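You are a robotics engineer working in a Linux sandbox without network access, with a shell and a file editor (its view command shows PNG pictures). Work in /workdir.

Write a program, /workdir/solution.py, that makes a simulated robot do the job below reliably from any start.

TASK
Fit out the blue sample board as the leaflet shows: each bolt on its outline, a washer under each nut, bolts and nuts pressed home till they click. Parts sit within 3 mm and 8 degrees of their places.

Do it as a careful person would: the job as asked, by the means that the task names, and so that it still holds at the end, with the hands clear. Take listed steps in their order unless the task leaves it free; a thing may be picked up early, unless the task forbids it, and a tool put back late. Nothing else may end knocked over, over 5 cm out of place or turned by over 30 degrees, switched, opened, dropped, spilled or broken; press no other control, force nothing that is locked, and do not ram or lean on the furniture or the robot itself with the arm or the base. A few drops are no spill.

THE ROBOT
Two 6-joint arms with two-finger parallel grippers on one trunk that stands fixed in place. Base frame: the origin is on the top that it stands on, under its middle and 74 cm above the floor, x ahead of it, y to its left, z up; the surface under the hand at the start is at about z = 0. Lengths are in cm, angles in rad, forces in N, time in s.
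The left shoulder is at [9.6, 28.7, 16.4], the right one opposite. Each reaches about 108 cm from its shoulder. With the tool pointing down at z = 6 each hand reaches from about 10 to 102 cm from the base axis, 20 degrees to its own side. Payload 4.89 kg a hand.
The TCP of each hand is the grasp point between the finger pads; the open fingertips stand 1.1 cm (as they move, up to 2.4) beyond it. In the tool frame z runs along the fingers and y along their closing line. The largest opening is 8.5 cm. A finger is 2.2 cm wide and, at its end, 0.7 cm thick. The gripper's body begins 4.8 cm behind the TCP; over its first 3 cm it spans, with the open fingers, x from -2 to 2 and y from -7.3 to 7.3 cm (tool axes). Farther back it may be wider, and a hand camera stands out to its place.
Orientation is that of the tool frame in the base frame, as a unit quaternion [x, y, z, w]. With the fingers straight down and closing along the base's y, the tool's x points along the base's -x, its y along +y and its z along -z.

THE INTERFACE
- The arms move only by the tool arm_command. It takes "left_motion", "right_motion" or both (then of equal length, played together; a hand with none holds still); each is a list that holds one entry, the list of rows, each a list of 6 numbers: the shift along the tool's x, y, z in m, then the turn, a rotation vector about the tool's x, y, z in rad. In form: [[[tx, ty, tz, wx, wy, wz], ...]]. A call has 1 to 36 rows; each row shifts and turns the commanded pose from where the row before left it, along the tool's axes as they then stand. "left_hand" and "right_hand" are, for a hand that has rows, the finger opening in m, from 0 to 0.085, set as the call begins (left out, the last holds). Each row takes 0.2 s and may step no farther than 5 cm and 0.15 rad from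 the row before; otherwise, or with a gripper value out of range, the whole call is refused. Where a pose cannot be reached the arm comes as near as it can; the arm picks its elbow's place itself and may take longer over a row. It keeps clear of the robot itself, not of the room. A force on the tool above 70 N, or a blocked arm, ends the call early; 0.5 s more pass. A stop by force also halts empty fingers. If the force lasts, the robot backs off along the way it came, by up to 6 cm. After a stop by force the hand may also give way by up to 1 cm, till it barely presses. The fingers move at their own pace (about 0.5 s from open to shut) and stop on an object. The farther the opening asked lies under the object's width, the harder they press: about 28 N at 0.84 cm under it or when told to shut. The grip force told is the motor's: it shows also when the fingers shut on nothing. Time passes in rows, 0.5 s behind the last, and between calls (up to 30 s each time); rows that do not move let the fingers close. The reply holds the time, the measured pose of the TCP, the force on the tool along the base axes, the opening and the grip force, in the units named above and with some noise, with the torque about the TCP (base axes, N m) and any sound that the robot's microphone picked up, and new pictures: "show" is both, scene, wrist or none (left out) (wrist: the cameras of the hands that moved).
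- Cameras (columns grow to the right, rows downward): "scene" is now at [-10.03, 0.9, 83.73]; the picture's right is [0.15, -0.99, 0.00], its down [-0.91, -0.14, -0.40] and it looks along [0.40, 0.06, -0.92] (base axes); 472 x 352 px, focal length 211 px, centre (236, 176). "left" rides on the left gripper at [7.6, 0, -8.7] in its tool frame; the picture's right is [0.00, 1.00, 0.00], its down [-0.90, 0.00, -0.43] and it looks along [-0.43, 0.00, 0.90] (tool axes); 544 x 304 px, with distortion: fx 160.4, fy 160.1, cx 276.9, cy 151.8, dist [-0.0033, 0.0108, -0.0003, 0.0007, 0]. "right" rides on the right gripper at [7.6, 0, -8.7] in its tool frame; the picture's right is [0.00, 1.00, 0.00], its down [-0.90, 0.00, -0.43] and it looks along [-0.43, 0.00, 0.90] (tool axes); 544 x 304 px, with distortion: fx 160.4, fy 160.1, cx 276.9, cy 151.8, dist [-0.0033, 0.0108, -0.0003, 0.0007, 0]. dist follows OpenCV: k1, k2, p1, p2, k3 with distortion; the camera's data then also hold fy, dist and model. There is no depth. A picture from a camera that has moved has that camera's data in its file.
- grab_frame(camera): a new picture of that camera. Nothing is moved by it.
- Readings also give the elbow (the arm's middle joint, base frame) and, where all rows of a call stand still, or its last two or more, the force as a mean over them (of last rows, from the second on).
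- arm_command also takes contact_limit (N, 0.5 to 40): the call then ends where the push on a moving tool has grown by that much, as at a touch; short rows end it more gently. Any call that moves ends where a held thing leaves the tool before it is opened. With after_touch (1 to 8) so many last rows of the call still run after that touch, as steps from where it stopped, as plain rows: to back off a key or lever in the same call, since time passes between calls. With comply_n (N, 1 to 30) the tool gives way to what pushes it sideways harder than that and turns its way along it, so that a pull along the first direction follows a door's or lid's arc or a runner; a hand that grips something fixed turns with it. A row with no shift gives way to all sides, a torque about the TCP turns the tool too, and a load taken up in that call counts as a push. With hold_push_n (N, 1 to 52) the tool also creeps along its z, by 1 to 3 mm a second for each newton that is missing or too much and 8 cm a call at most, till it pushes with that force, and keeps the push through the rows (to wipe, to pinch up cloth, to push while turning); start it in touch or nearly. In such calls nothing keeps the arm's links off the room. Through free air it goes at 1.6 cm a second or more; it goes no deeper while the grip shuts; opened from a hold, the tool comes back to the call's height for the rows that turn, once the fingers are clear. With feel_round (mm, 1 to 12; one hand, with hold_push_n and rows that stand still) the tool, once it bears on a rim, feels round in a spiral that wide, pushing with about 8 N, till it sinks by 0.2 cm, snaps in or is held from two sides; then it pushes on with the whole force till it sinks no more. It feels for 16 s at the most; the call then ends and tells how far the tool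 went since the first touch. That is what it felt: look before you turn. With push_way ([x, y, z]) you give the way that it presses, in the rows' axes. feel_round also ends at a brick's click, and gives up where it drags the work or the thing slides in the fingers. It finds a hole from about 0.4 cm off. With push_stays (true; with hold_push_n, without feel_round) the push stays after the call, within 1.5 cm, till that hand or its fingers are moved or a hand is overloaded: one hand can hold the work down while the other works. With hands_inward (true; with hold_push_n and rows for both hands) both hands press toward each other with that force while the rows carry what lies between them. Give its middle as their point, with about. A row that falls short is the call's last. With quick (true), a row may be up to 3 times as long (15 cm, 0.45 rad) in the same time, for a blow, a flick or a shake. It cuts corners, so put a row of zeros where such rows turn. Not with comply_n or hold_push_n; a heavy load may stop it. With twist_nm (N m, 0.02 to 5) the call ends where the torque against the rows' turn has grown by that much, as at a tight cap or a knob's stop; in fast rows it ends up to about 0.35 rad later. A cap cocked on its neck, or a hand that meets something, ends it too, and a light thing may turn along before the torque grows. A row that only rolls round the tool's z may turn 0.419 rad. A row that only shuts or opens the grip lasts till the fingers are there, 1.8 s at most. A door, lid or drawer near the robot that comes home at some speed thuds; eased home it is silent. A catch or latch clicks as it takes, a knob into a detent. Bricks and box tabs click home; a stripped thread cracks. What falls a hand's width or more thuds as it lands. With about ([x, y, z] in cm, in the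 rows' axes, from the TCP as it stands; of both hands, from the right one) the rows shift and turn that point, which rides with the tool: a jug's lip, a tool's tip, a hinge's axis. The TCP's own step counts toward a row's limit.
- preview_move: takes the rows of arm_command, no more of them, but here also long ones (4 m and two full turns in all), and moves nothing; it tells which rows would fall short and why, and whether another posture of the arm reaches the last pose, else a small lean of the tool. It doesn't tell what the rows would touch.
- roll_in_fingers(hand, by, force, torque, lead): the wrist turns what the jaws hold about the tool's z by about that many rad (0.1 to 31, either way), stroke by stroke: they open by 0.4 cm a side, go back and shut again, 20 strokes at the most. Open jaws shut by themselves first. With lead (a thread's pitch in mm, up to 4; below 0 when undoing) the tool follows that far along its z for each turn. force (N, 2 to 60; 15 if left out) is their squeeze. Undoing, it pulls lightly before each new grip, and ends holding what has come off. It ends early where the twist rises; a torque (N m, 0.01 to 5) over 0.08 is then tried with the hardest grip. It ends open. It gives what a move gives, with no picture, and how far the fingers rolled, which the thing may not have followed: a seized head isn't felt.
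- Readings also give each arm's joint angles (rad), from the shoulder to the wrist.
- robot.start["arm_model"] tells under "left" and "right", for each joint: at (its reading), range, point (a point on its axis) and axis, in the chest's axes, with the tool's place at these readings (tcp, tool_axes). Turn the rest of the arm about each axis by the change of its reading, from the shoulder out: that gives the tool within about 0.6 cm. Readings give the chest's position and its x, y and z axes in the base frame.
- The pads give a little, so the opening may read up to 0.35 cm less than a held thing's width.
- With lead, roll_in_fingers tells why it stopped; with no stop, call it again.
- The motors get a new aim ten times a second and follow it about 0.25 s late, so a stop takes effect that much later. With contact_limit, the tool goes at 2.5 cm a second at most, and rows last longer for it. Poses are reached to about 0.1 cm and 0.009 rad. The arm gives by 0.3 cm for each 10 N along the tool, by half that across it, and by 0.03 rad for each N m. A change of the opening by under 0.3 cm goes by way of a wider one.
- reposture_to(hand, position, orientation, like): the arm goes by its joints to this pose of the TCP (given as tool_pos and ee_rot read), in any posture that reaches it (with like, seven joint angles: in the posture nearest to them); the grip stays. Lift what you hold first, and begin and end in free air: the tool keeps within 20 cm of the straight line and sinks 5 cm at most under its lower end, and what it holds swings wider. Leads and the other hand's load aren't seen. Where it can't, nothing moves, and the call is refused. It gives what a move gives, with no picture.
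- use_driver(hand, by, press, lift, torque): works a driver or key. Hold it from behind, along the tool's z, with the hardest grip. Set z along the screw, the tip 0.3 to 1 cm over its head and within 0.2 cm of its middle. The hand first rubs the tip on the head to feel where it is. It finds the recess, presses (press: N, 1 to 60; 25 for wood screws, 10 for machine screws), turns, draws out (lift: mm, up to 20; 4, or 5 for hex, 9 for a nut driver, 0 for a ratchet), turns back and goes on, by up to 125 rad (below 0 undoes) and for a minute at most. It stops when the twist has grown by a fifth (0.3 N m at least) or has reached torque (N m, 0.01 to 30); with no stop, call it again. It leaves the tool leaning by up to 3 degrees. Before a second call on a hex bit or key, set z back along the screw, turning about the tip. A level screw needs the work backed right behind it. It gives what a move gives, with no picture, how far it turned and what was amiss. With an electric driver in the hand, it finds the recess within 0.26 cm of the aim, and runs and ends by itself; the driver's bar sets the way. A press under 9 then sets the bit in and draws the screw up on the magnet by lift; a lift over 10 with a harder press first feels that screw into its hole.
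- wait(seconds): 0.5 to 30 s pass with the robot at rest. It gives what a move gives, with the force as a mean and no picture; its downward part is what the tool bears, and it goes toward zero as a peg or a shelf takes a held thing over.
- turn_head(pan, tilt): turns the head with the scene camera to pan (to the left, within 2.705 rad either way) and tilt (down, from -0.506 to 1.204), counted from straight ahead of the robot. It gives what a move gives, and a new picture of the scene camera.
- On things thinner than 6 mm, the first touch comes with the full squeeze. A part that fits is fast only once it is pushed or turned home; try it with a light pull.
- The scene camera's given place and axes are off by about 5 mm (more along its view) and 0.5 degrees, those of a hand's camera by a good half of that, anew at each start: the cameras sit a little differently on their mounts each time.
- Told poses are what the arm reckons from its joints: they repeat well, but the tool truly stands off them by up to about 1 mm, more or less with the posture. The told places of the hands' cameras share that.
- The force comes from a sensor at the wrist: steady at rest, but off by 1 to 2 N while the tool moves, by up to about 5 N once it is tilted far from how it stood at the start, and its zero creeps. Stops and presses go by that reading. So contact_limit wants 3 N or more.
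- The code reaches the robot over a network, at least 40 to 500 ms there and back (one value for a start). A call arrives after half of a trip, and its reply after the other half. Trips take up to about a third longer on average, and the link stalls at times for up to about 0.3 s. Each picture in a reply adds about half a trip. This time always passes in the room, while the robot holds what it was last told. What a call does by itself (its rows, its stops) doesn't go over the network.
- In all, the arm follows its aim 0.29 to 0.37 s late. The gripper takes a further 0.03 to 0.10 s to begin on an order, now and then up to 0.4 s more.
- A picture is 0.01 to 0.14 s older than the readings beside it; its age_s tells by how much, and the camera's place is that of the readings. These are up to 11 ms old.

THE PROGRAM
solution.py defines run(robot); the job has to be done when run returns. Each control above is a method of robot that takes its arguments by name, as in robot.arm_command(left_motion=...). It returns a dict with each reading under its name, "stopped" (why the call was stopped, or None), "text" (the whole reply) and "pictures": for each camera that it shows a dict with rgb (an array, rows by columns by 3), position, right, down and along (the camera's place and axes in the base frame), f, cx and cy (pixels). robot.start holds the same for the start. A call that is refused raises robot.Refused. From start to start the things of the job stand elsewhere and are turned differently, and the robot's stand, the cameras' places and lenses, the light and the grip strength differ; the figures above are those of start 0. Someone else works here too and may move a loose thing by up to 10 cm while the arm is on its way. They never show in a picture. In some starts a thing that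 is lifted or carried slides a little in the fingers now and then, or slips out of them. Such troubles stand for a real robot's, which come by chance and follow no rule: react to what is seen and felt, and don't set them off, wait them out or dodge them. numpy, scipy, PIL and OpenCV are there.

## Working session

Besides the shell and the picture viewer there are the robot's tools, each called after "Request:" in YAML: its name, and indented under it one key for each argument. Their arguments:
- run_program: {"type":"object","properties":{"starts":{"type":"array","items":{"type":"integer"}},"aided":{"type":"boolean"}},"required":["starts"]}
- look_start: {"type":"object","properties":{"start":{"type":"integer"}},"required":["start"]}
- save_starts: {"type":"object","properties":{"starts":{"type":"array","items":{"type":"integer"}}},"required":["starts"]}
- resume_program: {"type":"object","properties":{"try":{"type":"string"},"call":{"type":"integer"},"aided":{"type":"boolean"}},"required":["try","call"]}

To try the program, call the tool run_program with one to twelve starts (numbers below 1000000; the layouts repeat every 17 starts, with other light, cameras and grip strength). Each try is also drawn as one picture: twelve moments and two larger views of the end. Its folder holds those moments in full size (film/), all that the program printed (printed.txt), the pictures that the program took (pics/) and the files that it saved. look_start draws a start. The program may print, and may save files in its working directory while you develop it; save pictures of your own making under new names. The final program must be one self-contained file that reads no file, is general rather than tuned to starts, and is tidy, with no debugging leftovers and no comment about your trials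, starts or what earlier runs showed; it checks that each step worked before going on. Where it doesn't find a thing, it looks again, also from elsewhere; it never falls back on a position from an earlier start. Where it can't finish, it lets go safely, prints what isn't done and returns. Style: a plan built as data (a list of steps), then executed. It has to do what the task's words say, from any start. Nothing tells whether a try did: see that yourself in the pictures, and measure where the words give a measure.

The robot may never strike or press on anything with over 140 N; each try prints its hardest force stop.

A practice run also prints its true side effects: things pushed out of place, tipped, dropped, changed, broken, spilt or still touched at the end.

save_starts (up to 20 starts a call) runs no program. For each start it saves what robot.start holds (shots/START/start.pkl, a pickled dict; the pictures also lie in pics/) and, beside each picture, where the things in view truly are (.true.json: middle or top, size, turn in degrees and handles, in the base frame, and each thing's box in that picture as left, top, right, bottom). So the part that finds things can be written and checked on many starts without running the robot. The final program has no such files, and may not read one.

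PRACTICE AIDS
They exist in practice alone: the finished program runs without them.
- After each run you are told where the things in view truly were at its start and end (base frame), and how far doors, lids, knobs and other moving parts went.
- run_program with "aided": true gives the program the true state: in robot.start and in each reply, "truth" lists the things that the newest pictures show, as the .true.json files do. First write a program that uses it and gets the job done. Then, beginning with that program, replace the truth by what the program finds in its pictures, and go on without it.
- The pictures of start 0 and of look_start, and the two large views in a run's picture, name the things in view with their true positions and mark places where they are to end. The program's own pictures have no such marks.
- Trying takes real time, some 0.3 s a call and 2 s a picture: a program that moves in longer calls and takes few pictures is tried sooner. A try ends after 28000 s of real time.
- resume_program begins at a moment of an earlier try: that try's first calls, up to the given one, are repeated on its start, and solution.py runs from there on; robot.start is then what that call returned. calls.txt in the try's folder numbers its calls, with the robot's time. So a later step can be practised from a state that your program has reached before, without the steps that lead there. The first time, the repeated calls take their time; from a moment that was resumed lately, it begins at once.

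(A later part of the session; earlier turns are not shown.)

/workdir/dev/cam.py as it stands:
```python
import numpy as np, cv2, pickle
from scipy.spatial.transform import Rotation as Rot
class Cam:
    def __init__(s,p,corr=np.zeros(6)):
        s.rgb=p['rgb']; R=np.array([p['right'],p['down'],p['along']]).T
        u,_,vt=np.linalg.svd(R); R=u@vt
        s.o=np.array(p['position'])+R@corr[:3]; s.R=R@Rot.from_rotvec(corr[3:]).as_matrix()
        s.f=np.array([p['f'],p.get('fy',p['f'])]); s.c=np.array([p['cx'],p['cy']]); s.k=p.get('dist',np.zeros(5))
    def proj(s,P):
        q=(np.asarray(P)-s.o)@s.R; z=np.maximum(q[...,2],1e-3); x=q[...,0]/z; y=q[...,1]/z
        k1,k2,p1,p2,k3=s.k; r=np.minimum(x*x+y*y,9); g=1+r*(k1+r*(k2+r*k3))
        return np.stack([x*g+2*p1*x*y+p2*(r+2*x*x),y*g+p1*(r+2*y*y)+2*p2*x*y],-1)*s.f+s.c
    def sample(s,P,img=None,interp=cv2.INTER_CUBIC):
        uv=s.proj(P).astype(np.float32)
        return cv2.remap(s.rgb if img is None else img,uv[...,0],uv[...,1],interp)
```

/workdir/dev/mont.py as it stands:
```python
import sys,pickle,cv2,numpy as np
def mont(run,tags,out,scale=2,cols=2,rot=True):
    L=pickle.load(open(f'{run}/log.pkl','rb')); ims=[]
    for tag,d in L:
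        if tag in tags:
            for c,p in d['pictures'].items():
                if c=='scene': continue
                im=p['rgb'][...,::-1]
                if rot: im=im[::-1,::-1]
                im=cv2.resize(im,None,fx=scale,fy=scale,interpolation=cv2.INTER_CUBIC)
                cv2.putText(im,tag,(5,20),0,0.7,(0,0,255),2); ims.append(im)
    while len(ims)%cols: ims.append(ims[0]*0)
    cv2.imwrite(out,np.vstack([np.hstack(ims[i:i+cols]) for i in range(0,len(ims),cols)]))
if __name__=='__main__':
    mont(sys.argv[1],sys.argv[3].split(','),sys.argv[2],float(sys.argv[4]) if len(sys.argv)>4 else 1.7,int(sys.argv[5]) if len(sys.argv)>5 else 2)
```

View /workdir/start0/pics/000_scene.png

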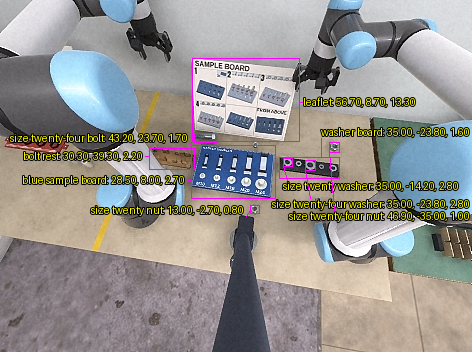

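```bash
cd /workdir && sed -n '/^def P(xy/,/^def run/p' solution.py; cat runs/006_start3/out.txt | cut -c1-220 | head -150; cat dev/t6.py dev/t7.py
```

```text
def P(xy,z): return np.array([xy[0],xy[1],z])
def show(i,k):
    t=T(i,k); print('   TRUE',t['name'],t['centre'],t['yaw'],t['tilt'],'board',TRUTH['blue sample board']['centre'])
def touch(A,xy,z0,w,tag,yaw=0):
    A.go(P(A.p,10),quiet=True); A.go(P(xy,10),down(yaw),hand=w,arc=True,quiet=True); A.go(P(xy,z0+tip(w)+0.5),down(yaw),quiet=True)
    A.go(P(xy,z0+tip(w)-0.6),down(yaw),step=0.04,contact_limit=4,tag=tag); A.go(still=3,tag='   rest')
def bolt(A,i):
    t=T(i,'bolt'); yaw=np.radians(t['yaw']+90); c=np.array(t['centre']); g=c-0.03*LEN[i]*rz(yaw)[:,0]
    z=c[2]-0.55+tip(D[i]); R=down(yaw)
    A.go(P(A.p,12),quiet=True); A.go(P(g,12),R,hand=D[i]+1.4,arc=True,quiet=True,show='wrist',tag=f'look{i}')
    A.go(P(g,z+3),R,quiet=True,show='wrist',tag=f'pre{i}'); A.go(P(g,z),R,tag='down',contact_limit=8)
    A.go(still=3,hand=0,tag=f'grip{i}',show='wrist'); A.go(P(g,12),R,tag=f'lift{i}',show='wrist',still=2); show(i,'bolt')
    q,yaw=board(6.3*i-13,-1.3-0.12+0.47*LEN[i]); R=down(yaw)
    A.go(P(q,12),R,arc=True,quiet=True); z=1.5+AF[i]*0.6-0.55+tip(D[i])
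    A.go(P(q,z+D[i]+1.2),R,tag=f'over{i}',show='wrist',still=2); show(i,'bolt')
    A.go(P(q,z-0.6),R,step=0.15,contact_limit=4,tag=f'in{i}',show='wrist'); show(i,'bolt')
    for k in range(7): A.go(rows=[[0,0,0.0015,0,0,0]],still=2,tag='  push')
    A.go(still=1,show='wrist',tag=f'pushed{i}');show(i,'bolt')
    A.go(rows=[[0,0,-0.009,0,0,0]],still=2,tag='  back')
    A.go(still=3,hand=D[i]+1,tag='open'); A.go(P(q,12),R,show='wrist',tag=f'done{i}'); show(i,'bolt')
def ring(A,i,kind):
    t=T(i,kind); c=np.array(t['centre']); w=OD[i] if kind=='washer' else AF[i]; k0=kind[0]
    yaw=np.radians(t['yaw']+180) if kind=='washer' else wrap(np.radians(t['yaw']+90),np.pi/3)
    below=0.3 if kind=='washer' else -0.15; foot=t['foot_top_z'][0]
    z=foot-below+tip(w); R=down(yaw)
    A.go(P(A.p,11),quiet=True); A.go(P(c,11),R,hand=w+1.2,arc=True,quiet=True,show='wrist',tag=f'{k0}look{i}')
    A.go(P(c,z+2.5),R,quiet=True,show='wrist',tag=f'{k0}pre{i}'); A.go(P(c,z),R,tag='down',contact_limit=8)
    A.go(still=3,hand=0,tag=f'{k0}grip{i}',show='wrist'); A.go(P(c,11),R,quiet=True)
    q,yaw=board(6.3*i-13,-5); R=down(yaw)
    A.go(P(q,11),R,arc=True,quiet=True); z=1.5+(WT[i] if kind=='nut' else 0)-below+tip(w)
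    A.go(P(q,z+3.3),R,quiet=True); A.go(P(q,z+3.2),R,tag=f'{k0}over{i}',show='wrist',still=2); show(i,kind)
    A.go(P(q,z-0.3),R,step=0.12,contact_limit=4,tag=f'{k0}in{i}',show='wrist'); show(i,kind)
    print('   above seat',A.p[2]-z)
    if A.p[2]-z>0.8: A.go(rows=[],still=3,hold_push_n=8,feel_round=4,tag='feel',show='wrist'); show(i,kind)
    if kind=='nut':
        for k in range(7): A.go(rows=[[0,0,0.0015,0,0,0]],still=2,tag='  push')
        A.go(rows=[[0,0,-0.009,0,0,0]],still=2,tag='  back')
    A.go(still=3,hand=w+.6,tag='open'); A.go(P(q,11),R,show='wrist',tag=f'{k0}done{i}'); show(i,kind)
def run(robot):
table w0 model 2.38 l t 22.8 at [18.97 11.99  2.43] err [-0.03 -0.01  0.65] F [0.1, -0.3, 0.8] open 0.0 35.5 ["stopped in row 14 (left hand): the force on the tool changed by as much as was asked; the commanded pose now 
   rest l t 24.6 at [18.97 11.99  2.43] err [0. 0. 0.] F [-0.1, -0.1, 0.5] open 0.0 35.2 
table w2 model 2.38 l t 33.5 at [19.01 12.01  2.46] err [0.01 0.01 0.68] F [0.3, 0.3, 1.0] open 2.0 0.1 ["stopped in row 16 (left hand): the force on the tool changed by as much as was asked; the commanded pose now lies 
   rest l t 35.2 at [19.01 12.01  2.46] err [0. 0. 0.] F [0.1, 0.1, 0.7] open 2.0 0.0 
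table w4 model 2.21 l t 43.3 at [19.   11.93  2.28] err [ 0.   -0.07  0.67] F [0.4, -0.2, 0.5] open 4.0 0.0 ["stopped in row 15 (left hand): the force on the tool changed by as much as was asked; the commanded pose now l
   rest l t 45.1 at [19.   11.93  2.28] err [0. 0. 0.] F [0.5, -0.1, 0.7] open 4.0 0.1 
table w6 model 1.86 l t 53.5 at [19.01 12.02  1.91] err [0.01 0.02 0.65] F [-0.1, 0.2, 0.9] open 6.0 0.1 ["stopped in row 17 (left hand): the force on the tool changed by as much as was asked; the commanded pose now lies
   rest l t 55.3 at [19.01 12.02  1.92] err [0.   0.   0.01] F [0.0, 0.0, 0.6] open 6.0 0.0 
boardtop l t 64.6 at [25.57  6.02  4.51] err [0.07 0.02 1.23] F [0.2, -0.4, 0.7] open 0.0 24.4 ["stopped in row 5 (left hand): the force on the tool changed by as much as was asked; the commanded pose now lies on the row
   rest l t 66.5 at [25.57  6.02  4.51] err [0. 0. 0.] F [0.2, -0.2, 0.1] open 0.0 23.9 
peg0 l t 72.7 at [28.55 16.05  5.74] err [0.05 0.05 1.16] F [0.2, 0.1, 0.6] open 0.0 24.4 ["stopped in row 5 (left hand): the force on the tool changed by as much as was asked; the commanded pose now lies on the row's li
   rest l t 74.5 at [28.55 16.05  5.74] err [0. 0. 0.] F [0.1, 0.2, 0.4] open 0.0 24.0 
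peg4 l t 81.3 at [28.56 -9.09  7.02] err [0.06 0.11 1.24] F [0.2, 0.2, 1.7] open 0.0 24.2 ["stopped in row 3 (left hand): the force on the tool changed by as much as was asked; the commanded pose now lies on the row's li
   rest l t 83.1 at [28.56 -9.09  7.02] err [0. 0. 0.] F [0.5, 0.2, 0.9] open 0.0 25.0 
saddle4 l t 88.9 at [41.85 -9.16  6.46] err [0.05 0.04 2.08] F [-0.5, 0.4, 2.0] open 0.0 33.7 ["stopped in row 4 (left hand): the force on the tool changed by as much as was asked; the commanded pose now lies on the row'
   rest l t 90.7 at [41.85 -9.16  6.46] err [0. 0. 0.] F [-0.1, 0.2, 0.7] open 0.0 33.9 
down l t 99.9 at [46.08 30.71  3.18] err [0.06 0.02 0.05] F [0.3, -0.4, 0.5] open 3.4 0.0 
grip3 l t 101.9 at [46.07 30.7   3.18] err [-0.01 -0.01  0.  ] F [-0.6, -0.5, 0.7] open 1.95 44.2 
lift3 l t 103.8 at [46.   30.69 11.94] err [-0.02 -0.   -0.06] F [0.6, -0.2, -2.7] open 1.95 43.4 
   TRUE size twenty bolt [46.3, 30.8, 10.0] -86.0 30 board [33.5, 3.0, 2.7]
over3 l t 108.9 at [36.45 -2.89  8.32] err [ 0.02  0.01 -0.01] F [0.3, -0.1, -2.2] open 1.95 44.2 
   TRUE size twenty bolt [36.8, -2.8, 6.4] -88.0 31 board [33.5, 3.0, 2.7]
in3 l t 113.3 at [36.44 -2.94  6.2 ] err [ 0.01 -0.04  1.67] F [0.1, -0.4, -2.3] open 1.93 43.7 ["stopped in row 17 (left hand): the force on the tool changed by as much as was asked; the commanded pose now lies on the r
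   TRUE size twenty bolt [36.8, -2.9, 4.3] -88.0 31 board [33.5, 3.0, 2.7]
  push l t 115.0 at [36.43 -2.95  6.18] err [-0.01 -0.01 -0.02] F [-0.5, -0.1, 1.7] open 1.93 44.3 
  push l t 116.6 at [36.43 -2.93  6.16] err [ 0.    0.02 -0.02] F [-0.9, -2.6, 4.7] open 1.93 44.0 
  push l t 118.2 at [36.39 -2.95  6.04] err [-0.04 -0.02 -0.12] F [-1.6, 0.0, 5.2] open 1.93 44.1 
  push l t 119.8 at [36.39 -2.96  6.03] err [ 0.   -0.01 -0.01] F [-2.1, 1.1, 8.0] open 1.93 44.1 ['heard: snap']
  push l t 121.4 at [36.39 -2.96  6.03] err [0. 0. 0.] F [-2.6, 1.7, 12.5] open 1.93 44.3 
  push l t 123.0 at [36.4  -2.96  6.02] err [ 0.01  0.   -0.01] F [-2.4, -1.3, 13.6] open 1.93 43.7 
  push l t 124.6 at [36.4  -2.96  6.01] err [ 0.    0.   -0.01] F [-2.8, 0.4, 19.7] open 1.93 43.9 
pushed3 l t 126.0 at [36.4  -2.96  6.01] err [0. 0. 0.] F [-4.3, 1.3, 21.7] open 1.93 43.9 
   TRUE size twenty bolt [36.8, -2.9, 4.1] -89.0 31 board [33.5, 3.0, 2.7]
  back l t 127.7 at [36.37 -2.92  6.01] err [-0.03  0.04  0.  ] F [1.4, -4.2, -4.1] open 1.93 43.5 
open l t 129.7 at [36.47 -2.9   6.09] err [0.1  0.02 0.08] F [0.2, -0.1, 0.0] open 3.05 0.1 ['heard: pop']
done3 l t 131.1 at [36.47 -2.88 11.97] err [ 0.04  0.02 -0.03] F [0.1, -0.1, -0.5] open 3.05 0.1 
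   TRUE size twenty bolt [36.7, -2.8, 4.0] -90.0 34 board [33.5, 3.0, 2.7]
down l t 140.8 at [35.35 40.14  4.15] err [0.05 0.04 0.  ] F [0.7, 0.1, 0.4] open 2.35 0.0 
grip0 l t 142.8 at [35.35 40.15  4.16] err [0.   0.01 0.01] F [0.3, 0.0, 0.8] open 0.95 43.8 
lift0 l t 144.8 at [35.27 40.12 12.02] err [-0.03  0.02  0.02] F [-0.1, 0.1, -1.3] open 0.95 43.5 
   TRUE size ten bolt [35.3, 40.2, 10.2] -90.0 10 board [33.5, 3.0, 2.7]
over0 l t 149.6 at [35.19 16.02  6.58] err [-0.01  0.02  0.01] F [0.2, 0.2, -0.2] open 0.93 43.6 
   TRUE size ten bolt [35.3, 16.1, 4.7] -90.0 10 board [33.5, 3.0, 2.7]
in0 l t 152.2 at [35.21 16.    5.9 ] err [0.01 0.   2.13] F [0.4, -1.8, 0.3] open 0.93 43.6 ["stopped in row 8 (left hand): the force on the tool changed by as much as was asked; the commanded pose now lies on the row's 
   TRUE size ten bolt [35.4, 16.1, 4.1] -90.0 10 board [33.5, 3.0, 2.7]
  push l t 153.9 at [35.23 16.    5.88] err [ 0.02  0.   -0.02] F [-0.2, -4.2, 4.0] open 0.93 43.5 
  push l t 155.5 at [35.29 15.95  5.78] err [ 0.06 -0.05 -0.1 ] F [-0.4, -5.0, 5.4] open 0.93 43.4 
  push l t 157.1 at [35.31 15.88  5.69] err [ 0.02 -0.07 -0.09] F [-1.6, -6.8, 7.2] open 0.93 43.3 
  push l t 158.6 at [35.27 15.85  5.63] err [-0.04 -0.03 -0.06] F [1.1, -7.5, 8.1] open 0.93 43.5 
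  push l t 160.2 at [35.31 15.74  5.42] err [ 0.04 -0.11 -0.21] F [0.1, -9.7, 7.5] open 0.93 43.6 
  push l t 161.8 at [35.2  15.82  5.12] err [-0.11  0.08 -0.3 ] F [-1.0, -8.7, 2.4] open 0.95 43.8 ['heard: snap']
  push l t 163.4 at [35.22 15.81  5.12] err [ 0.02 -0.01  0.  ] F [-0.6, -7.0, 7.7] open 0.95 43.8 
pushed0 l t 164.8 at [35.22 15.81  5.12] err [0. 0. 0.] F [-0.6, -7.1, 7.8] open 0.95 44.1 
   TRUE size ten bolt [35.4, 15.9, 3.3] -90.0 10 board [33.5, 3.2, 2.7]
  back l t 166.5 at [35.21 16.03  5.73] err [-0.01  0.22  0.61] F [0.4, 0.4, -1.1] open 0.95 43.5 ['heard: pop']
open l t 168.5 at [35.21 16.02  5.73] err [ 0.   -0.01  0.  ] F [0.1, 0.1, -0.5] open 2.0 0.0 
done0 l t 169.9 at [35.22 16.03 11.99] err [ 0.02  0.03 -0.01] F [0.2, 0.0, -0.7] open 2.0 0.1 
   TRUE size ten bolt [35.3, 16.0, 3.3] -90.0 11 board [33.4, 3.3, 2.7]
down r t 186.6 at [ 37.86 -36.32   4.75] err [-0.04 -0.02  0.07] F [0.0, -0.2, 0.7] open 3.2 0.2 
wgrip0 r t 188.6 at [ 37.85 -36.32   4.74] err [-0.01  0.   -0.01] F [0.0, -0.2, 1.0] open 2.0 44.4 
wover0 r t 198.2 at [28.44 16.32  6.71] err [ 0.04  0.02 -0.07] F [-0.7, -0.3, 0.6] open 2.0 44.0 
   TRUE size ten washer [28.5, 16.3, 4.8] -180.0 0 board [33.4, 3.3, 2.7]
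win0 r t 201.9 at [28.43 16.25  5.41] err [ 0.03 -0.05  2.13] F [0.0, -0.3, 1.3] open 2.0 43.5 ["stopped in row 14 (right hand): the force on the tool changed by as much as was asked; the commanded pose now lies on the r
   TRUE size ten washer [28.6, 16.2, 3.4] -180.0 0 board [33.4, 3.3, 2.7]
   above seat 1.8310225594263816
feel r t 207.5 at [28.31 15.93  4.49] err [-0.12 -0.32 -0.92] F [0.7, 0.1, 1.6] open 2.0 43.8 ['the right tool went since the first touch: [-0.14, -0.32, -0.92]', 'stopped in row 3 (right hand): it sank and bears again, 
   TRUE size ten washer [28.4, 15.9, 2.5] -180.0 0 board [33.4, 3.3, 2.7]
open r t 209.7 at [28.31 15.93  4.48] err [ 0.    0.   -0.01] F [-0.1, -0.4, 0.3] open 2.65 0.0 
wdone0 r t 211.1 at [28.36 16.32 11.  ] err [-0.04  0.02  0.  ] F [-0.6, -0.9, 0.1] open 2.65 0.1 
   TRUE size ten washer [28.4, 15.9, 2.2] -180.0 0 board [33.4, 3.3, 2.7]
down r t 220.9 at [ 36.99 -31.57   4.45] err [-0.01  0.03 -0.01] F [0.1, -0.4, 0.5] open 5.65 0.1 
wgrip4 r t 222.9 at [ 36.98 -31.57   4.46] err [-0.01  0.    0.01] F [-0.1, 0.1, 0.3] open 4.4 43.3 
wover4 r t 230.8 at [28.5  -8.89  6.51] err [ 0.1   0.01 -0.05] F [0.0, -0.4, -0.2] open 4.4 43.4 
   TRUE size twenty-four washer [28.6, -8.9, 4.9] -179.0 0 board [33.4, 3.3, 2.7]
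win4 r t 236.1 at [28.45 -8.88  4.29] err [0.05 0.02 1.23] F [0.0, -0.5, 0.6] open 4.4 43.2 ["stopped in row 21 (right hand): the force on the tool changed by as much as was asked; the commanded pose now lies on the row'
   TRUE size twenty-four washer [28.5, -8.9, 2.6] -179.0 0 board [33.4, 3.3, 2.7]
   above seat 0.9313983089614686
feel r t 241.4 at [28.38 -8.83  4.3 ] err [-0.07  0.05  0.01] F [0.0, -1.3, 0.8] open 4.4 43.2 ['the right tool went since the first touch: [-0.05, 0.09, 0.02]', 'stopped in row 3 (right hand): it sank and bears again, o
   TRUE size twenty-four washer [28.4, -8.8, 2.7] -180.0 0 board [33.4, 3.2, 2.7]
open r t 243.5 at [28.38 -8.83  4.3 ] err [0. 0. 0.] F [-0.4, -0.7, 0.3] open 5.05 0.0 
wdone4 r t 244.9 at [28.39 -8.89 11.  ] err [-0.01  0.01  0.  ] F [0.1, -0.8, -0.2] open 5.05 0.0 
   TRUE size twenty-four washer [28.4, -8.9, 2.3] -180.0 0 board [33.4, 3.2, 2.7]
down r t 252.5 at [ 46.91 -22.6    2.54] err [0.01 0.   0.  ] F [-0.4, -0.5, 0.7] open 2.95 0.1 
ngrip0 r t 254.6 at [ 46.91 -22.62   2.56] err [ 0.   -0.02  0.02] F [0.2, -0.5, 0.6] open 1.68 43.6 
nover0 r t 262.9 at [28.42 16.24  7.43] err [ 0.02  0.04 -0.01] F [0.1, -0.5, 0.5] open 1.68 44.1 
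   TRUE size ten nut [28.4, 16.2, 5.3] 150.0 0 board [33.4, 3.2, 2.7]
nin0 r t 267.4 at [28.38 16.08  5.64] err [-0.02 -0.12  1.7 ] F [-0.5, -2.0, 0.1] open 1.68 43.7 ["stopped in row 18 (right hand): the force on the tool changed by as much as was asked; the commanded pose now lies on the
   TRUE size ten nut [28.4, 16.1, 3.5] 150.0 0 board [33.4, 3.2, 2.7]
   above seat 1.4004644034245102
feel r t 270.5 at [28.42 15.96  4.88] err [ 0.04 -0.12 -0.76] F [0.5, -1.2, 1.2] open 1.68 43.4 ['the right tool went since the first touch: [-0.02, -0.17, -0.72]', 'heard: snap', 'stopped in row 3 (right hand): it sank 
   TRUE size ten nut [28.4, 15.9, 2.7] 150.0 0 board [33.4, 3.2, 2.7]
  push r t 272.2 at [28.42 15.96  4.88] err [0. 0. 0.] F [-0.2, -1.3, 2.8] open 1.68 44.3 
  push r t 273.9 at [28.42 15.96  4.88] err [0. 0. 0.] F [-1.1, -2.4, 7.8] open 1.68 43.6 
  push r t 275.4 at [28.42 15.96  4.88] err [0. 0. 0.] F [-1.4, -3.2, 10.0] open 1.68 43.9 
  push r t 277.1 at [28.42 15.96  4.88] err [0. 0. 0.] F [-2.3, -4.3, 14.9] open 1.68 44.0 
  push r t 278.7 at [28.42 15.96  4.88] err [0. 0. 0.] F [-2.6, -4.8, 17.0] open 1.68 43.6 
  push r t 280.3 at [28.42 15.96  4.88] err [0. 0. 0.] F [-3.5, -6.7, 22.0] open 1.68 44.3 
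  push r t 281.9 at [28.42 15.96  4.88] err [0. 0. 0.] F [-4.2, -7.3, 24.4] open 1.68 43.8 
  back r t 283.4 at [28.42 15.96  4.88] err [0. 0. 0.] F [-0.3, -1.0, 2.7] open 1.68 43.9 
open r t 285.5 at [28.39 15.96  4.75] err [-0.03  0.   -0.13] F [-0.3, -0.1, 0.2] open 2.33 0.0 
ndone0 r t 286.9 at [28.37 16.16 10.99] err [-0.03 -0.04 -0.01] F [-0.4, -0.3, -0.3] open 2.33 0.1 
   TRUE size ten nut [28.4, 15.9, 2.7] 150.0 0 board [33.4, 3.3, 2.7]
down r t 295.5 at [ 17.01 -18.67   2.4 ] err [ 0.01  0.03 -0.01] F [-0.5, -0.4, 0.6] open 4.8 0.1 
ngrip4 r t 297.5 at [ 17.   -18.68   2.4 ] err [-0.01 -0.01  0.  ] F [-0.2, -0.6, -0.1] open 3.6 43.0 
nover4 r t 303.8 at [28.39 -8.83  7.41] err [-0.01  0.07 -0.1 ] F [0.3, -0.2, -1.0] open 3.6 43.5 
   TRUE size twenty-four nut [28.4, -8.8, 6.0] -90.0 0 board [33.4, 3.3, 2.7]
nin4 r t 309.5 at [28.37 -8.86  4.95] err [-0.03  0.04  0.94] F [-1.0, -0.9, 0.7] open 3.6 43.3 ["stopped in row 24 (right hand): the force on the tool changed by as much as was asked; the commanded pose now lies on the 
   TRUE size twenty-four nut [28.4, -8.9, 3.5] -90.0 0 board [33.4, 3.2, 2.7]
   above seat 0.6402946542512291
  push r t 311.2 at [28.38 -8.85  4.9 ] err [ 0.01  0.01 -0.05] F [-0.7, -0.5, 1.7] open 3.6 43.3 
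  push r t 312.9 at [28.35 -8.86  4.91] err [-0.03 -0.01  0.01] F [-2.2, -2.0, 6.5] open 3.6 43.7 ['heard: snap']
  push r t 314.5 at [28.35 -8.86  4.91] err [0. 0. 0.] F [-2.4, -2.2, 9.2] open 3.6 43.4 
  push r t 316.1 at [28.35 -8.85  4.91] err [0.   0.01 0.  ] F [-3.4, -3.4, 15.0] open 3.6 43.6 
  push r t 317.7 at [28.35 -8.85  4.91] err [0. 0. 0.] F [-4.2, -4.1, 17.9] open 3.6 43.7 
  push r t 319.3 at [28.35 -8.85  4.91] err [0. 0. 0.] F [-5.1, -5.0, 23.4] open 3.6 43.6 
  push r t 320.9 at [28.35 -8.85  4.91] err [0. 0. 0.] F [-6.2, -5.4, 26.6] open 3.6 44.1 
  back r t 322.5 at [28.35 -8.85  4.91] err [0. 0. 0.] F [-0.8, -1.1, 3.4] open 3.6 44.4 
open r t 325.0 at [28.35 -8.85  4.91] err [0. 0. 0.] F [-0.1, -0.3, 0.1] open 4.25 0.1 
ndone4 r t 326.5 at [28.44 -8.93 10.94] err [ 0.04 -0.03 -0.06] F [-0.6, 0.0, 0.0] open 4.25 0.1 
   TRUE size twenty-four nut [28.4, -8.9, 3.5] -90.0 0 board [33.4, 3.2, 2.7]
import t4
from t4 import *
names='u0 u1 u2 u3 u4 Ru Rv vdisc rm headend hw tip sw under'.split()
th=np.array([-12.75,-6.53,-.3,5.92,12.15,16.25,9.75,-5,.235,-1.41,.125,-1.29,.03,-1.34])
def model(th):
    U=th[:5]; Ru,Rv,vd,rm,he,hw,tp,sw,un=th[5:]
    P=[];N=[];T=[]
    def seg(a,b,n,t,m):
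        for q in np.linspace(a,b,m): P.append(q);N.append(n);T.append(t)
    for i in range(5):
        u=U[i]; r=OD[i]/2+rm
        for a in np.linspace(0,2*np.pi,24+6*i,endpoint=False):
            n=np.array([np.cos(a),np.sin(a)]); P.append([u,vd]+r*n); N.append(n); T.append(f'disc{i}')
        w=AF[i]/2+hw
        seg((u-w+.3,he),(u+w-.3,he),(0,-1),f'headend{i}',4+i)
        seg((u-D[i]/2+.2,tp+LEN[i]),(u+D[i]/2-.2,tp+LEN[i]),(0,1),f'tip{i}',3+i)
        for s in (-1,1):
            seg((u+s*w,-1.15),(u+s*w,-1.55+K[i]),(s,0),f'headside{i}',2+i)
            seg((u+s*(D[i]/2+sw),K[i]),(u+s*(D[i]/2+sw),LEN[i]-3),(s,0),f'shank{i}',8+i)
            seg((u+s*(w-.2),un+K[i]),(u+s*(w-.25),un+K[i]),(0,1),f'under{i}',1)
    for s in (-1,1):
        seg((-15.8,s*Rv),(15.8,s*Rv),(0,s),'Rv',50); seg((s*Ru,-9.3),(s*Ru,9.3),(s,0),'Ru',30)
    return np.array(P),np.array(N,float),np.array(T)
out=pickle.load(open('poses.pkl','rb')); V=[]
for run in sorted(glob.glob('../runs/005*/log.pkl')):
    for tag,d in pickle.load(open(run,'rb')):
        if tag[1]=='c' and 'start23' not in run: V.append([d['pictures']['left' if tag[0]=='l' else 'right'],*out[run,tag]])
for it in range(3):
    t4.P,t4.N,t4.T=model(th); P=t4.P; t4.ridge=np.array([t[0]=='R' for t in t4.T]); dP=[model(th+1e-3*e)[0] for e in np.eye(len(th))]
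    H=0;g=0;med=[]
    for v in V:
        p,b,x=v; ok,q,n,sc=measure(Cam(p,x),b,2)
        f=lambda x,P=P:((Cam(p,x).proj(world(b,P[ok]))-q[ok])*n[ok]).sum(1)
        v[2]=x=least_squares(f,x,loss='cauchy',f_scale=.3).x; r=f(x); w=1/np.sqrt(1+(r/.3)**2); med.append(np.median(abs(r)))
        J=np.array([(f(x+1e-4*e)-r)/1e-4 for e in np.eye(6)]).T*w[:,None]; A=np.array([(f(x,Q)-r)/1e-3 for Q in dP]).T*w[:,None]
        A-=J@np.linalg.lstsq(J,A,rcond=None)[0]; H=H+A.T@A; g=g+A.T@(r*w)
    H[5,5]+=1e12; th=th-np.linalg.solve(H,g); X=np.array([v[2] for v in V])
    print(np.mean(med).round(3),dict(zip(names,th.round(3).tolist())),X.mean(0).round(3))
print(X.reshape(-1,4,6).std(1).mean(0))
from cam import *
import glob
ims=[]
for s,tags in [(18,('ls2','rs3')),(21,('ls0','rs1')),(23,('ls0','rs2')),(33,('ls2','rs3'))]:
    L=dict(pickle.load(open(f'../runs/005_start{s}/log.pkl','rb')))
    row=[]
    for t in tags:
        p=L[t]['pictures']['left' if t[0]=='l' else 'right']; im=cv2.GaussianBlur(p['rgb'].astype(np.float32),(0,0),0.7)+8
        c=np.log(im[...,2]/im[...,0]); lum=im.mean(2)
        m=(lum>np.percentile(lum,40)); h,e=np.histogram(c[m],np.arange(-.8,0.1,.02)); ref=e[np.convolve(h,[1,2,3,2,1],'same').argmax()]+.01
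        row+=[cv2.applyColorMap(np.clip((c-ref+.1)/.7*255,0,255).astype(np.uint8),cv2.COLORMAP_JET)[::-1,::-1]]
        if t==tags[0]: row=[p['rgb'][::-1,::-1,::-1]]+row
    ims.append(np.hstack(row))
cv2.imwrite('../v/a.png',np.vstack(ims))
for run in sorted(glob.glob('../runs/005*/log.pkl'))[:8:2]:
    o=[]
    for t,d in pickle.load(open(run,'rb')):
        p=list(d['pictures'].values())[0]; im=cv2.GaussianBlur(p['rgb'].astype(np.float32),(0,0),0.7)+8
        c=np.log(im[...,2]/im[...,0]); lum=im.mean(2)
        m=(lum>np.percentile(lum,40)); h,e=np.histogram(c[m],np.arange(-.8,0.1,.02)); ref=e[np.convolve(h,[1,2,3,2,1],'same').argmax()]+.01
        o.append(f"{ref:.2f}/{np.median(lum[abs(c-ref)<.04]):.0f}")
    print(' '.join(o))
print([(t,d['time'],[x['centre'] for x in d['truth'] if x['name'][:4]=='blue']) for t,d in pickle.load(open('../runs/005_start23/log.pkl','rb'))][:7])
```

```bash
cd /workdir && python3 dev/mont.py runs/005_start21 v/a.png ls0,ls1,ls2,ls3,rs0,rs1,rs2,rs3 1.5 2; cat v/truth.txt | head -80 | cut -c1-260
```

```text
--- 0
   blue sample board [28.5, 8.0, 2.7] [33.0, 20.0, 5.3] -90.0 0 [0.0, 5.4] 
   bolt rest [30.3, 39.3, 2.2] [24.4, 6.8, 4.5] -91.0 0 [0.0, 4.5] 
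   leaflet [56.7, 8.7, 13.3] [42.0, 19.3, 26.5] -90.0 0 [0.0, 26.5] 
   pivot washer [38.5, 62.4, 2.8] [3.0, 3.0, 0.3] -90.0 0 [2.6, 2.9] 
   pivot washer [38.5, 67.8, 2.8] [3.0, 3.0, 0.3] -90.0 0 [2.6, 2.9] 
   size sixteen nut [42.8, 0.2, 0.7] [2.4, 2.8, 1.3] 87.0 0 [0.0, 1.3] 
   size sixteen washer [35.0, -33.4, 2.8] [3.0, 3.0, 0.3] -90.0 0 [2.6, 2.9] 
   size ten washer [35.0, -28.6, 2.7] [2.0, 2.0, 0.2] -90.0 0 [2.6, 2.8] 
   size twelve washer [35.0, -19.0, 2.7] [2.4, 2.4, 0.2] -90.0 0 [2.6, 2.9] 
   size twenty nut [13.0, -2.7, 0.8] [3.0, 3.5, 1.6] 167.0 0 [0.0, 1.6] 
   size twenty washer [35.0, -14.2, 2.8] [3.7, 3.7, 0.3] -90.0 0 [2.6, 2.9] 
   size twenty-four bolt [43.2, 23.7, 1.7] [3.6, 10.5, 4.2] 1.0 6 [-0.9, 4.3] 
   size twenty-four nut [46.9, -35.0, 1.0] [3.6, 4.2, 1.9] -149.0 0 [0.0, 1.9] 
   size twenty-four washer [35.0, -23.8, 2.8] [4.4, 4.4, 0.4] -90.0 0 [2.6, 3.0] 
   washer board [35.0, -23.8, 1.6] [25.2, 6.0, 3.2] -90.0 0 [0.0, 3.2] 
   washer board [38.5, 70.5, 1.6] [22.2, 6.0, 3.1] -90.0 0 [0.0, 3.1] 
--- 1
   blue sample board [33.5, 12.7, 2.7] [33.0, 20.0, 5.3] -93.0 0 [0.0, 5.4] 
   leaflet [61.4, 13.0, 13.3] [42.0, 19.3, 26.5] -90.0 0 [0.0, 26.5] 
   pivot washer [43.5, 67.4, 2.8] [3.0, 3.0, 0.3] -90.0 0 [2.6, 2.9] 
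   size sixteen nut [48.5, -2.3, 0.7] [2.4, 2.8, 1.3] 168.0 0 [0.0, 1.3] 
   size sixteen washer [42.4, -28.7, 2.8] [3.0, 3.0, 0.3] -86.0 0 [2.6, 2.9] 
   size ten bolt [36.8, 49.6, 2.3] [1.7, 6.6, 2.0] -85.0 9 [1.2, 3.4] 
   size ten nut [53.0, -12.4, 0.4] [1.7, 2.0, 0.8] 96.0 0 [0.0, 0.8] 
   size ten washer [42.1, -23.9, 2.7] [2.0, 2.0, 0.2] -86.0 0 [2.6, 2.8] 
   size twelve bolt [45.3, 42.8, 0.8] [1.9, 7.2, 2.2] 156.0 30 [-0.9, 2.4] 
   size twelve washer [41.5, -14.3, 2.7] [2.4, 2.4, 0.2] -86.0 0 [2.6, 2.9] 
   size twenty bolt [38.0, 34.7, 3.1] [3.0, 9.2, 3.5] -85.0 4 [1.3, 4.9] 
   size twenty nut [12.3, -8.5, 0.8] [3.0, 3.5, 1.6] -169.0 0 [0.0, 1.6] 
   size twenty washer [41.2, -9.6, 2.8] [3.7, 3.7, 0.3] -86.0 0 [2.6, 2.9] 
   size twenty-four bolt [28.3, 58.8, 1.7] [3.6, 10.5, 4.2] -168.0 6 [-0.9, 4.3] 
   size twenty-four nut [27.9, -8.2, 1.0] [3.6, 4.2, 1.9] 80.0 0 [0.0, 1.9] 
   size twenty-four washer [41.8, -19.1, 2.8] [4.4, 4.4, 0.4] -86.0 0 [2.6, 3.0] 
--- 2
   blue sample board [20.8, 3.8, 2.7] [33.0, 20.0, 5.3] 94.0 0 [0.0, 5.4] 
   bolt rest [30.6, 35.2, 2.2] [24.4, 6.8, 4.5] -92.0 0 [0.0, 4.5] 
   leaflet [56.4, 3.0, 13.3] [42.0, 19.3, 26.5] -90.0 0 [0.0, 26.5] 
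   size sixteen bolt [28.8, 50.6, 1.0] [2.4, 8.0, 2.8] 143.0 30 [-1.0, 3.1] 
   size ten bolt [30.9, 40.4, 2.3] [1.7, 6.6, 2.0] -92.0 9 [1.2, 3.4] 
   size ten nut [42.9, -25.5, 0.4] [1.7, 2.0, 0.8] 58.0 0 [0.0, 0.8] 
   size twelve bolt [41.8, 36.2, 0.8] [1.9, 7.2, 2.2] -63.0 30 [-0.9, 2.4] 
   size twenty bolt [38.3, 7.1, 1.3] [3.0, 9.2, 3.5] 48.0 30 [-1.3, 3.8] 
   size twenty nut [0.8, -29.6, 0.8] [3.0, 3.5, 1.6] 175.0 0 [0.0, 1.6] 
   size twenty washer [34.0, -19.9, 2.8] [3.7, 3.7, 0.3] -83.0 0 [2.6, 2.9] 
   size twenty-four bolt [21.1, 29.3, 1.7] [3.6, 10.5, 4.2] 26.0 6 [-0.9, 4.3] 
   size twenty-four nut [22.5, -24.6, 1.0] [3.6, 4.2, 1.9] 42.0 0 [0.0, 1.9] 
   size twenty-four washer [35.2, -29.5, 2.8] [4.4, 4.4, 0.4] -83.0 0 [2.6, 3.0] 
   washer board [35.2, -29.5, 1.6] [25.2, 6.0, 3.2] -83.0 0 [0.0, 3.2] 
--- 3
   blue sample board [33.5, 3.0, 2.7] [33.0, 20.0, 5.3] -90.0 0 [0.0, 5.4] 
   leaflet [61.4, 3.0, 13.3] [42.0, 19.3, 26.5] -90.0 0 [0.0, 26.5] 
   size sixteen bolt [41.1, 46.9, 1.0] [2.4, 8.0, 2.8] 180.0 30 [-1.0, 3.1] 
   size sixteen nut [56.4, -23.9, 0.7] [2.4, 2.8, 1.3] 65.0 0 [0.0, 1.3] 
   size sixteen washer [38.8, -41.0, 2.8] [3.0, 3.0, 0.3] -79.0 0 [2.6, 2.9] 
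   size ten bolt [35.5, 40.1, 2.3] [1.7, 6.6, 2.0] -90.0 9 [1.2, 3.4] 
   size ten nut [46.9, -22.6, 0.4] [1.7, 2.0, 0.8] 129.0 0 [0.0, 0.8] 
   size ten washer [37.9, -36.3, 2.7] [2.0, 2.0, 0.2] -79.0 0 [2.6, 2.8] 
   size twelve bolt [29.9, 21.7, 0.8] [1.9, 7.2, 2.2] -96.0 30 [-0.9, 2.4] 
   size twelve washer [36.0, -26.9, 2.7] [2.4, 2.4, 0.2] -79.0 0 [2.6, 2.9] 
   size twenty bolt [46.3, 30.7, 1.3] [3.0, 9.2, 3.5] -88.0 30 [-1.3, 3.8] 
   size twenty nut [15.2, -3.5, 0.8] [3.0, 3.5, 1.6] -127.0 0 [0.0, 1.6] 
   size twenty washer [35.1, -22.1, 2.8] [3.7, 3.7, 0.3] -79.0 0 [2.6, 2.9] 
   size twenty-four nut [17.0, -18.7, 1.0] [3.6, 4.2, 1.9] -112.0 0 [0.0, 1.9] 
   size twenty-four washer [37.0, -31.6, 2.8] [4.4, 4.4, 0.4] -79.0 0 [2.6, 3.0] 
   washer board [37.0, -31.6, 1.6] [25.2, 6.0, 3.2] -79.0 0 [0.0, 3.2] 
--- 4
   blue sample board [22.4, -10.8, 2.7] [33.0, 20.0, 5.3] -80.0 0 [0.0, 5.4] 
   size sixteen bolt [46.7, 8.8, 1.0] [2.4, 8.0, 2.8] 30.0 30 [-1.0, 3.1] 
   size sixteen nut [39.2, -6.8, 0.7] [2.4, 2.8, 1.3] 161.0 0 [0.0, 1.3] 
   size sixteen washer [41.9, -47.5, 2.8] [3.0, 3.0, 0.3] -85.0 0 [2.6, 2.9] 
   size ten bolt [40.6, 34.0, 2.3] [1.7, 6.6, 2.0] -88.0 11 [1.2, 3.5] 
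   size ten nut [48.5, -28.6, 0.4] [1.7, 2.0, 0.8] -116.0 0 [0.0, 0.8] 
   size ten washer [41.5, -42.8, 2.7] [2.0, 2.0, 0.2] -85.0 0 [2.6, 2.8] 
   size twelve bolt [24.3, 23.2, 0.8] [1.9, 7.2, 2.2] 5.0 30 [-0.9, 2.4] 
   size twelve nut [27.3, -36.3, 0.5] [1.9, 2.2, 1.0] 26.0 0 [0.0, 1.0] 
   size twelve washer [40.7, -33.2, 2.7] [2.4, 2.4, 0.2] -85.0 0 [2.6, 2.9] 
   size twenty bolt [26.4, 15.2, 1.3] [3.0, 9.2, 3.5] -101.0 30 [-1.3, 3.8] 
   size twenty nut [29.2, -41.0, 0.8] [3.0, 3.5, 1.6] -101.0 0 [0.0, 1.6] 
   size twenty washer [40.2, -28.4, 2.8] [3.7, 3.7, 0.3] -85.0 0 [2.6, 2.9] 
```

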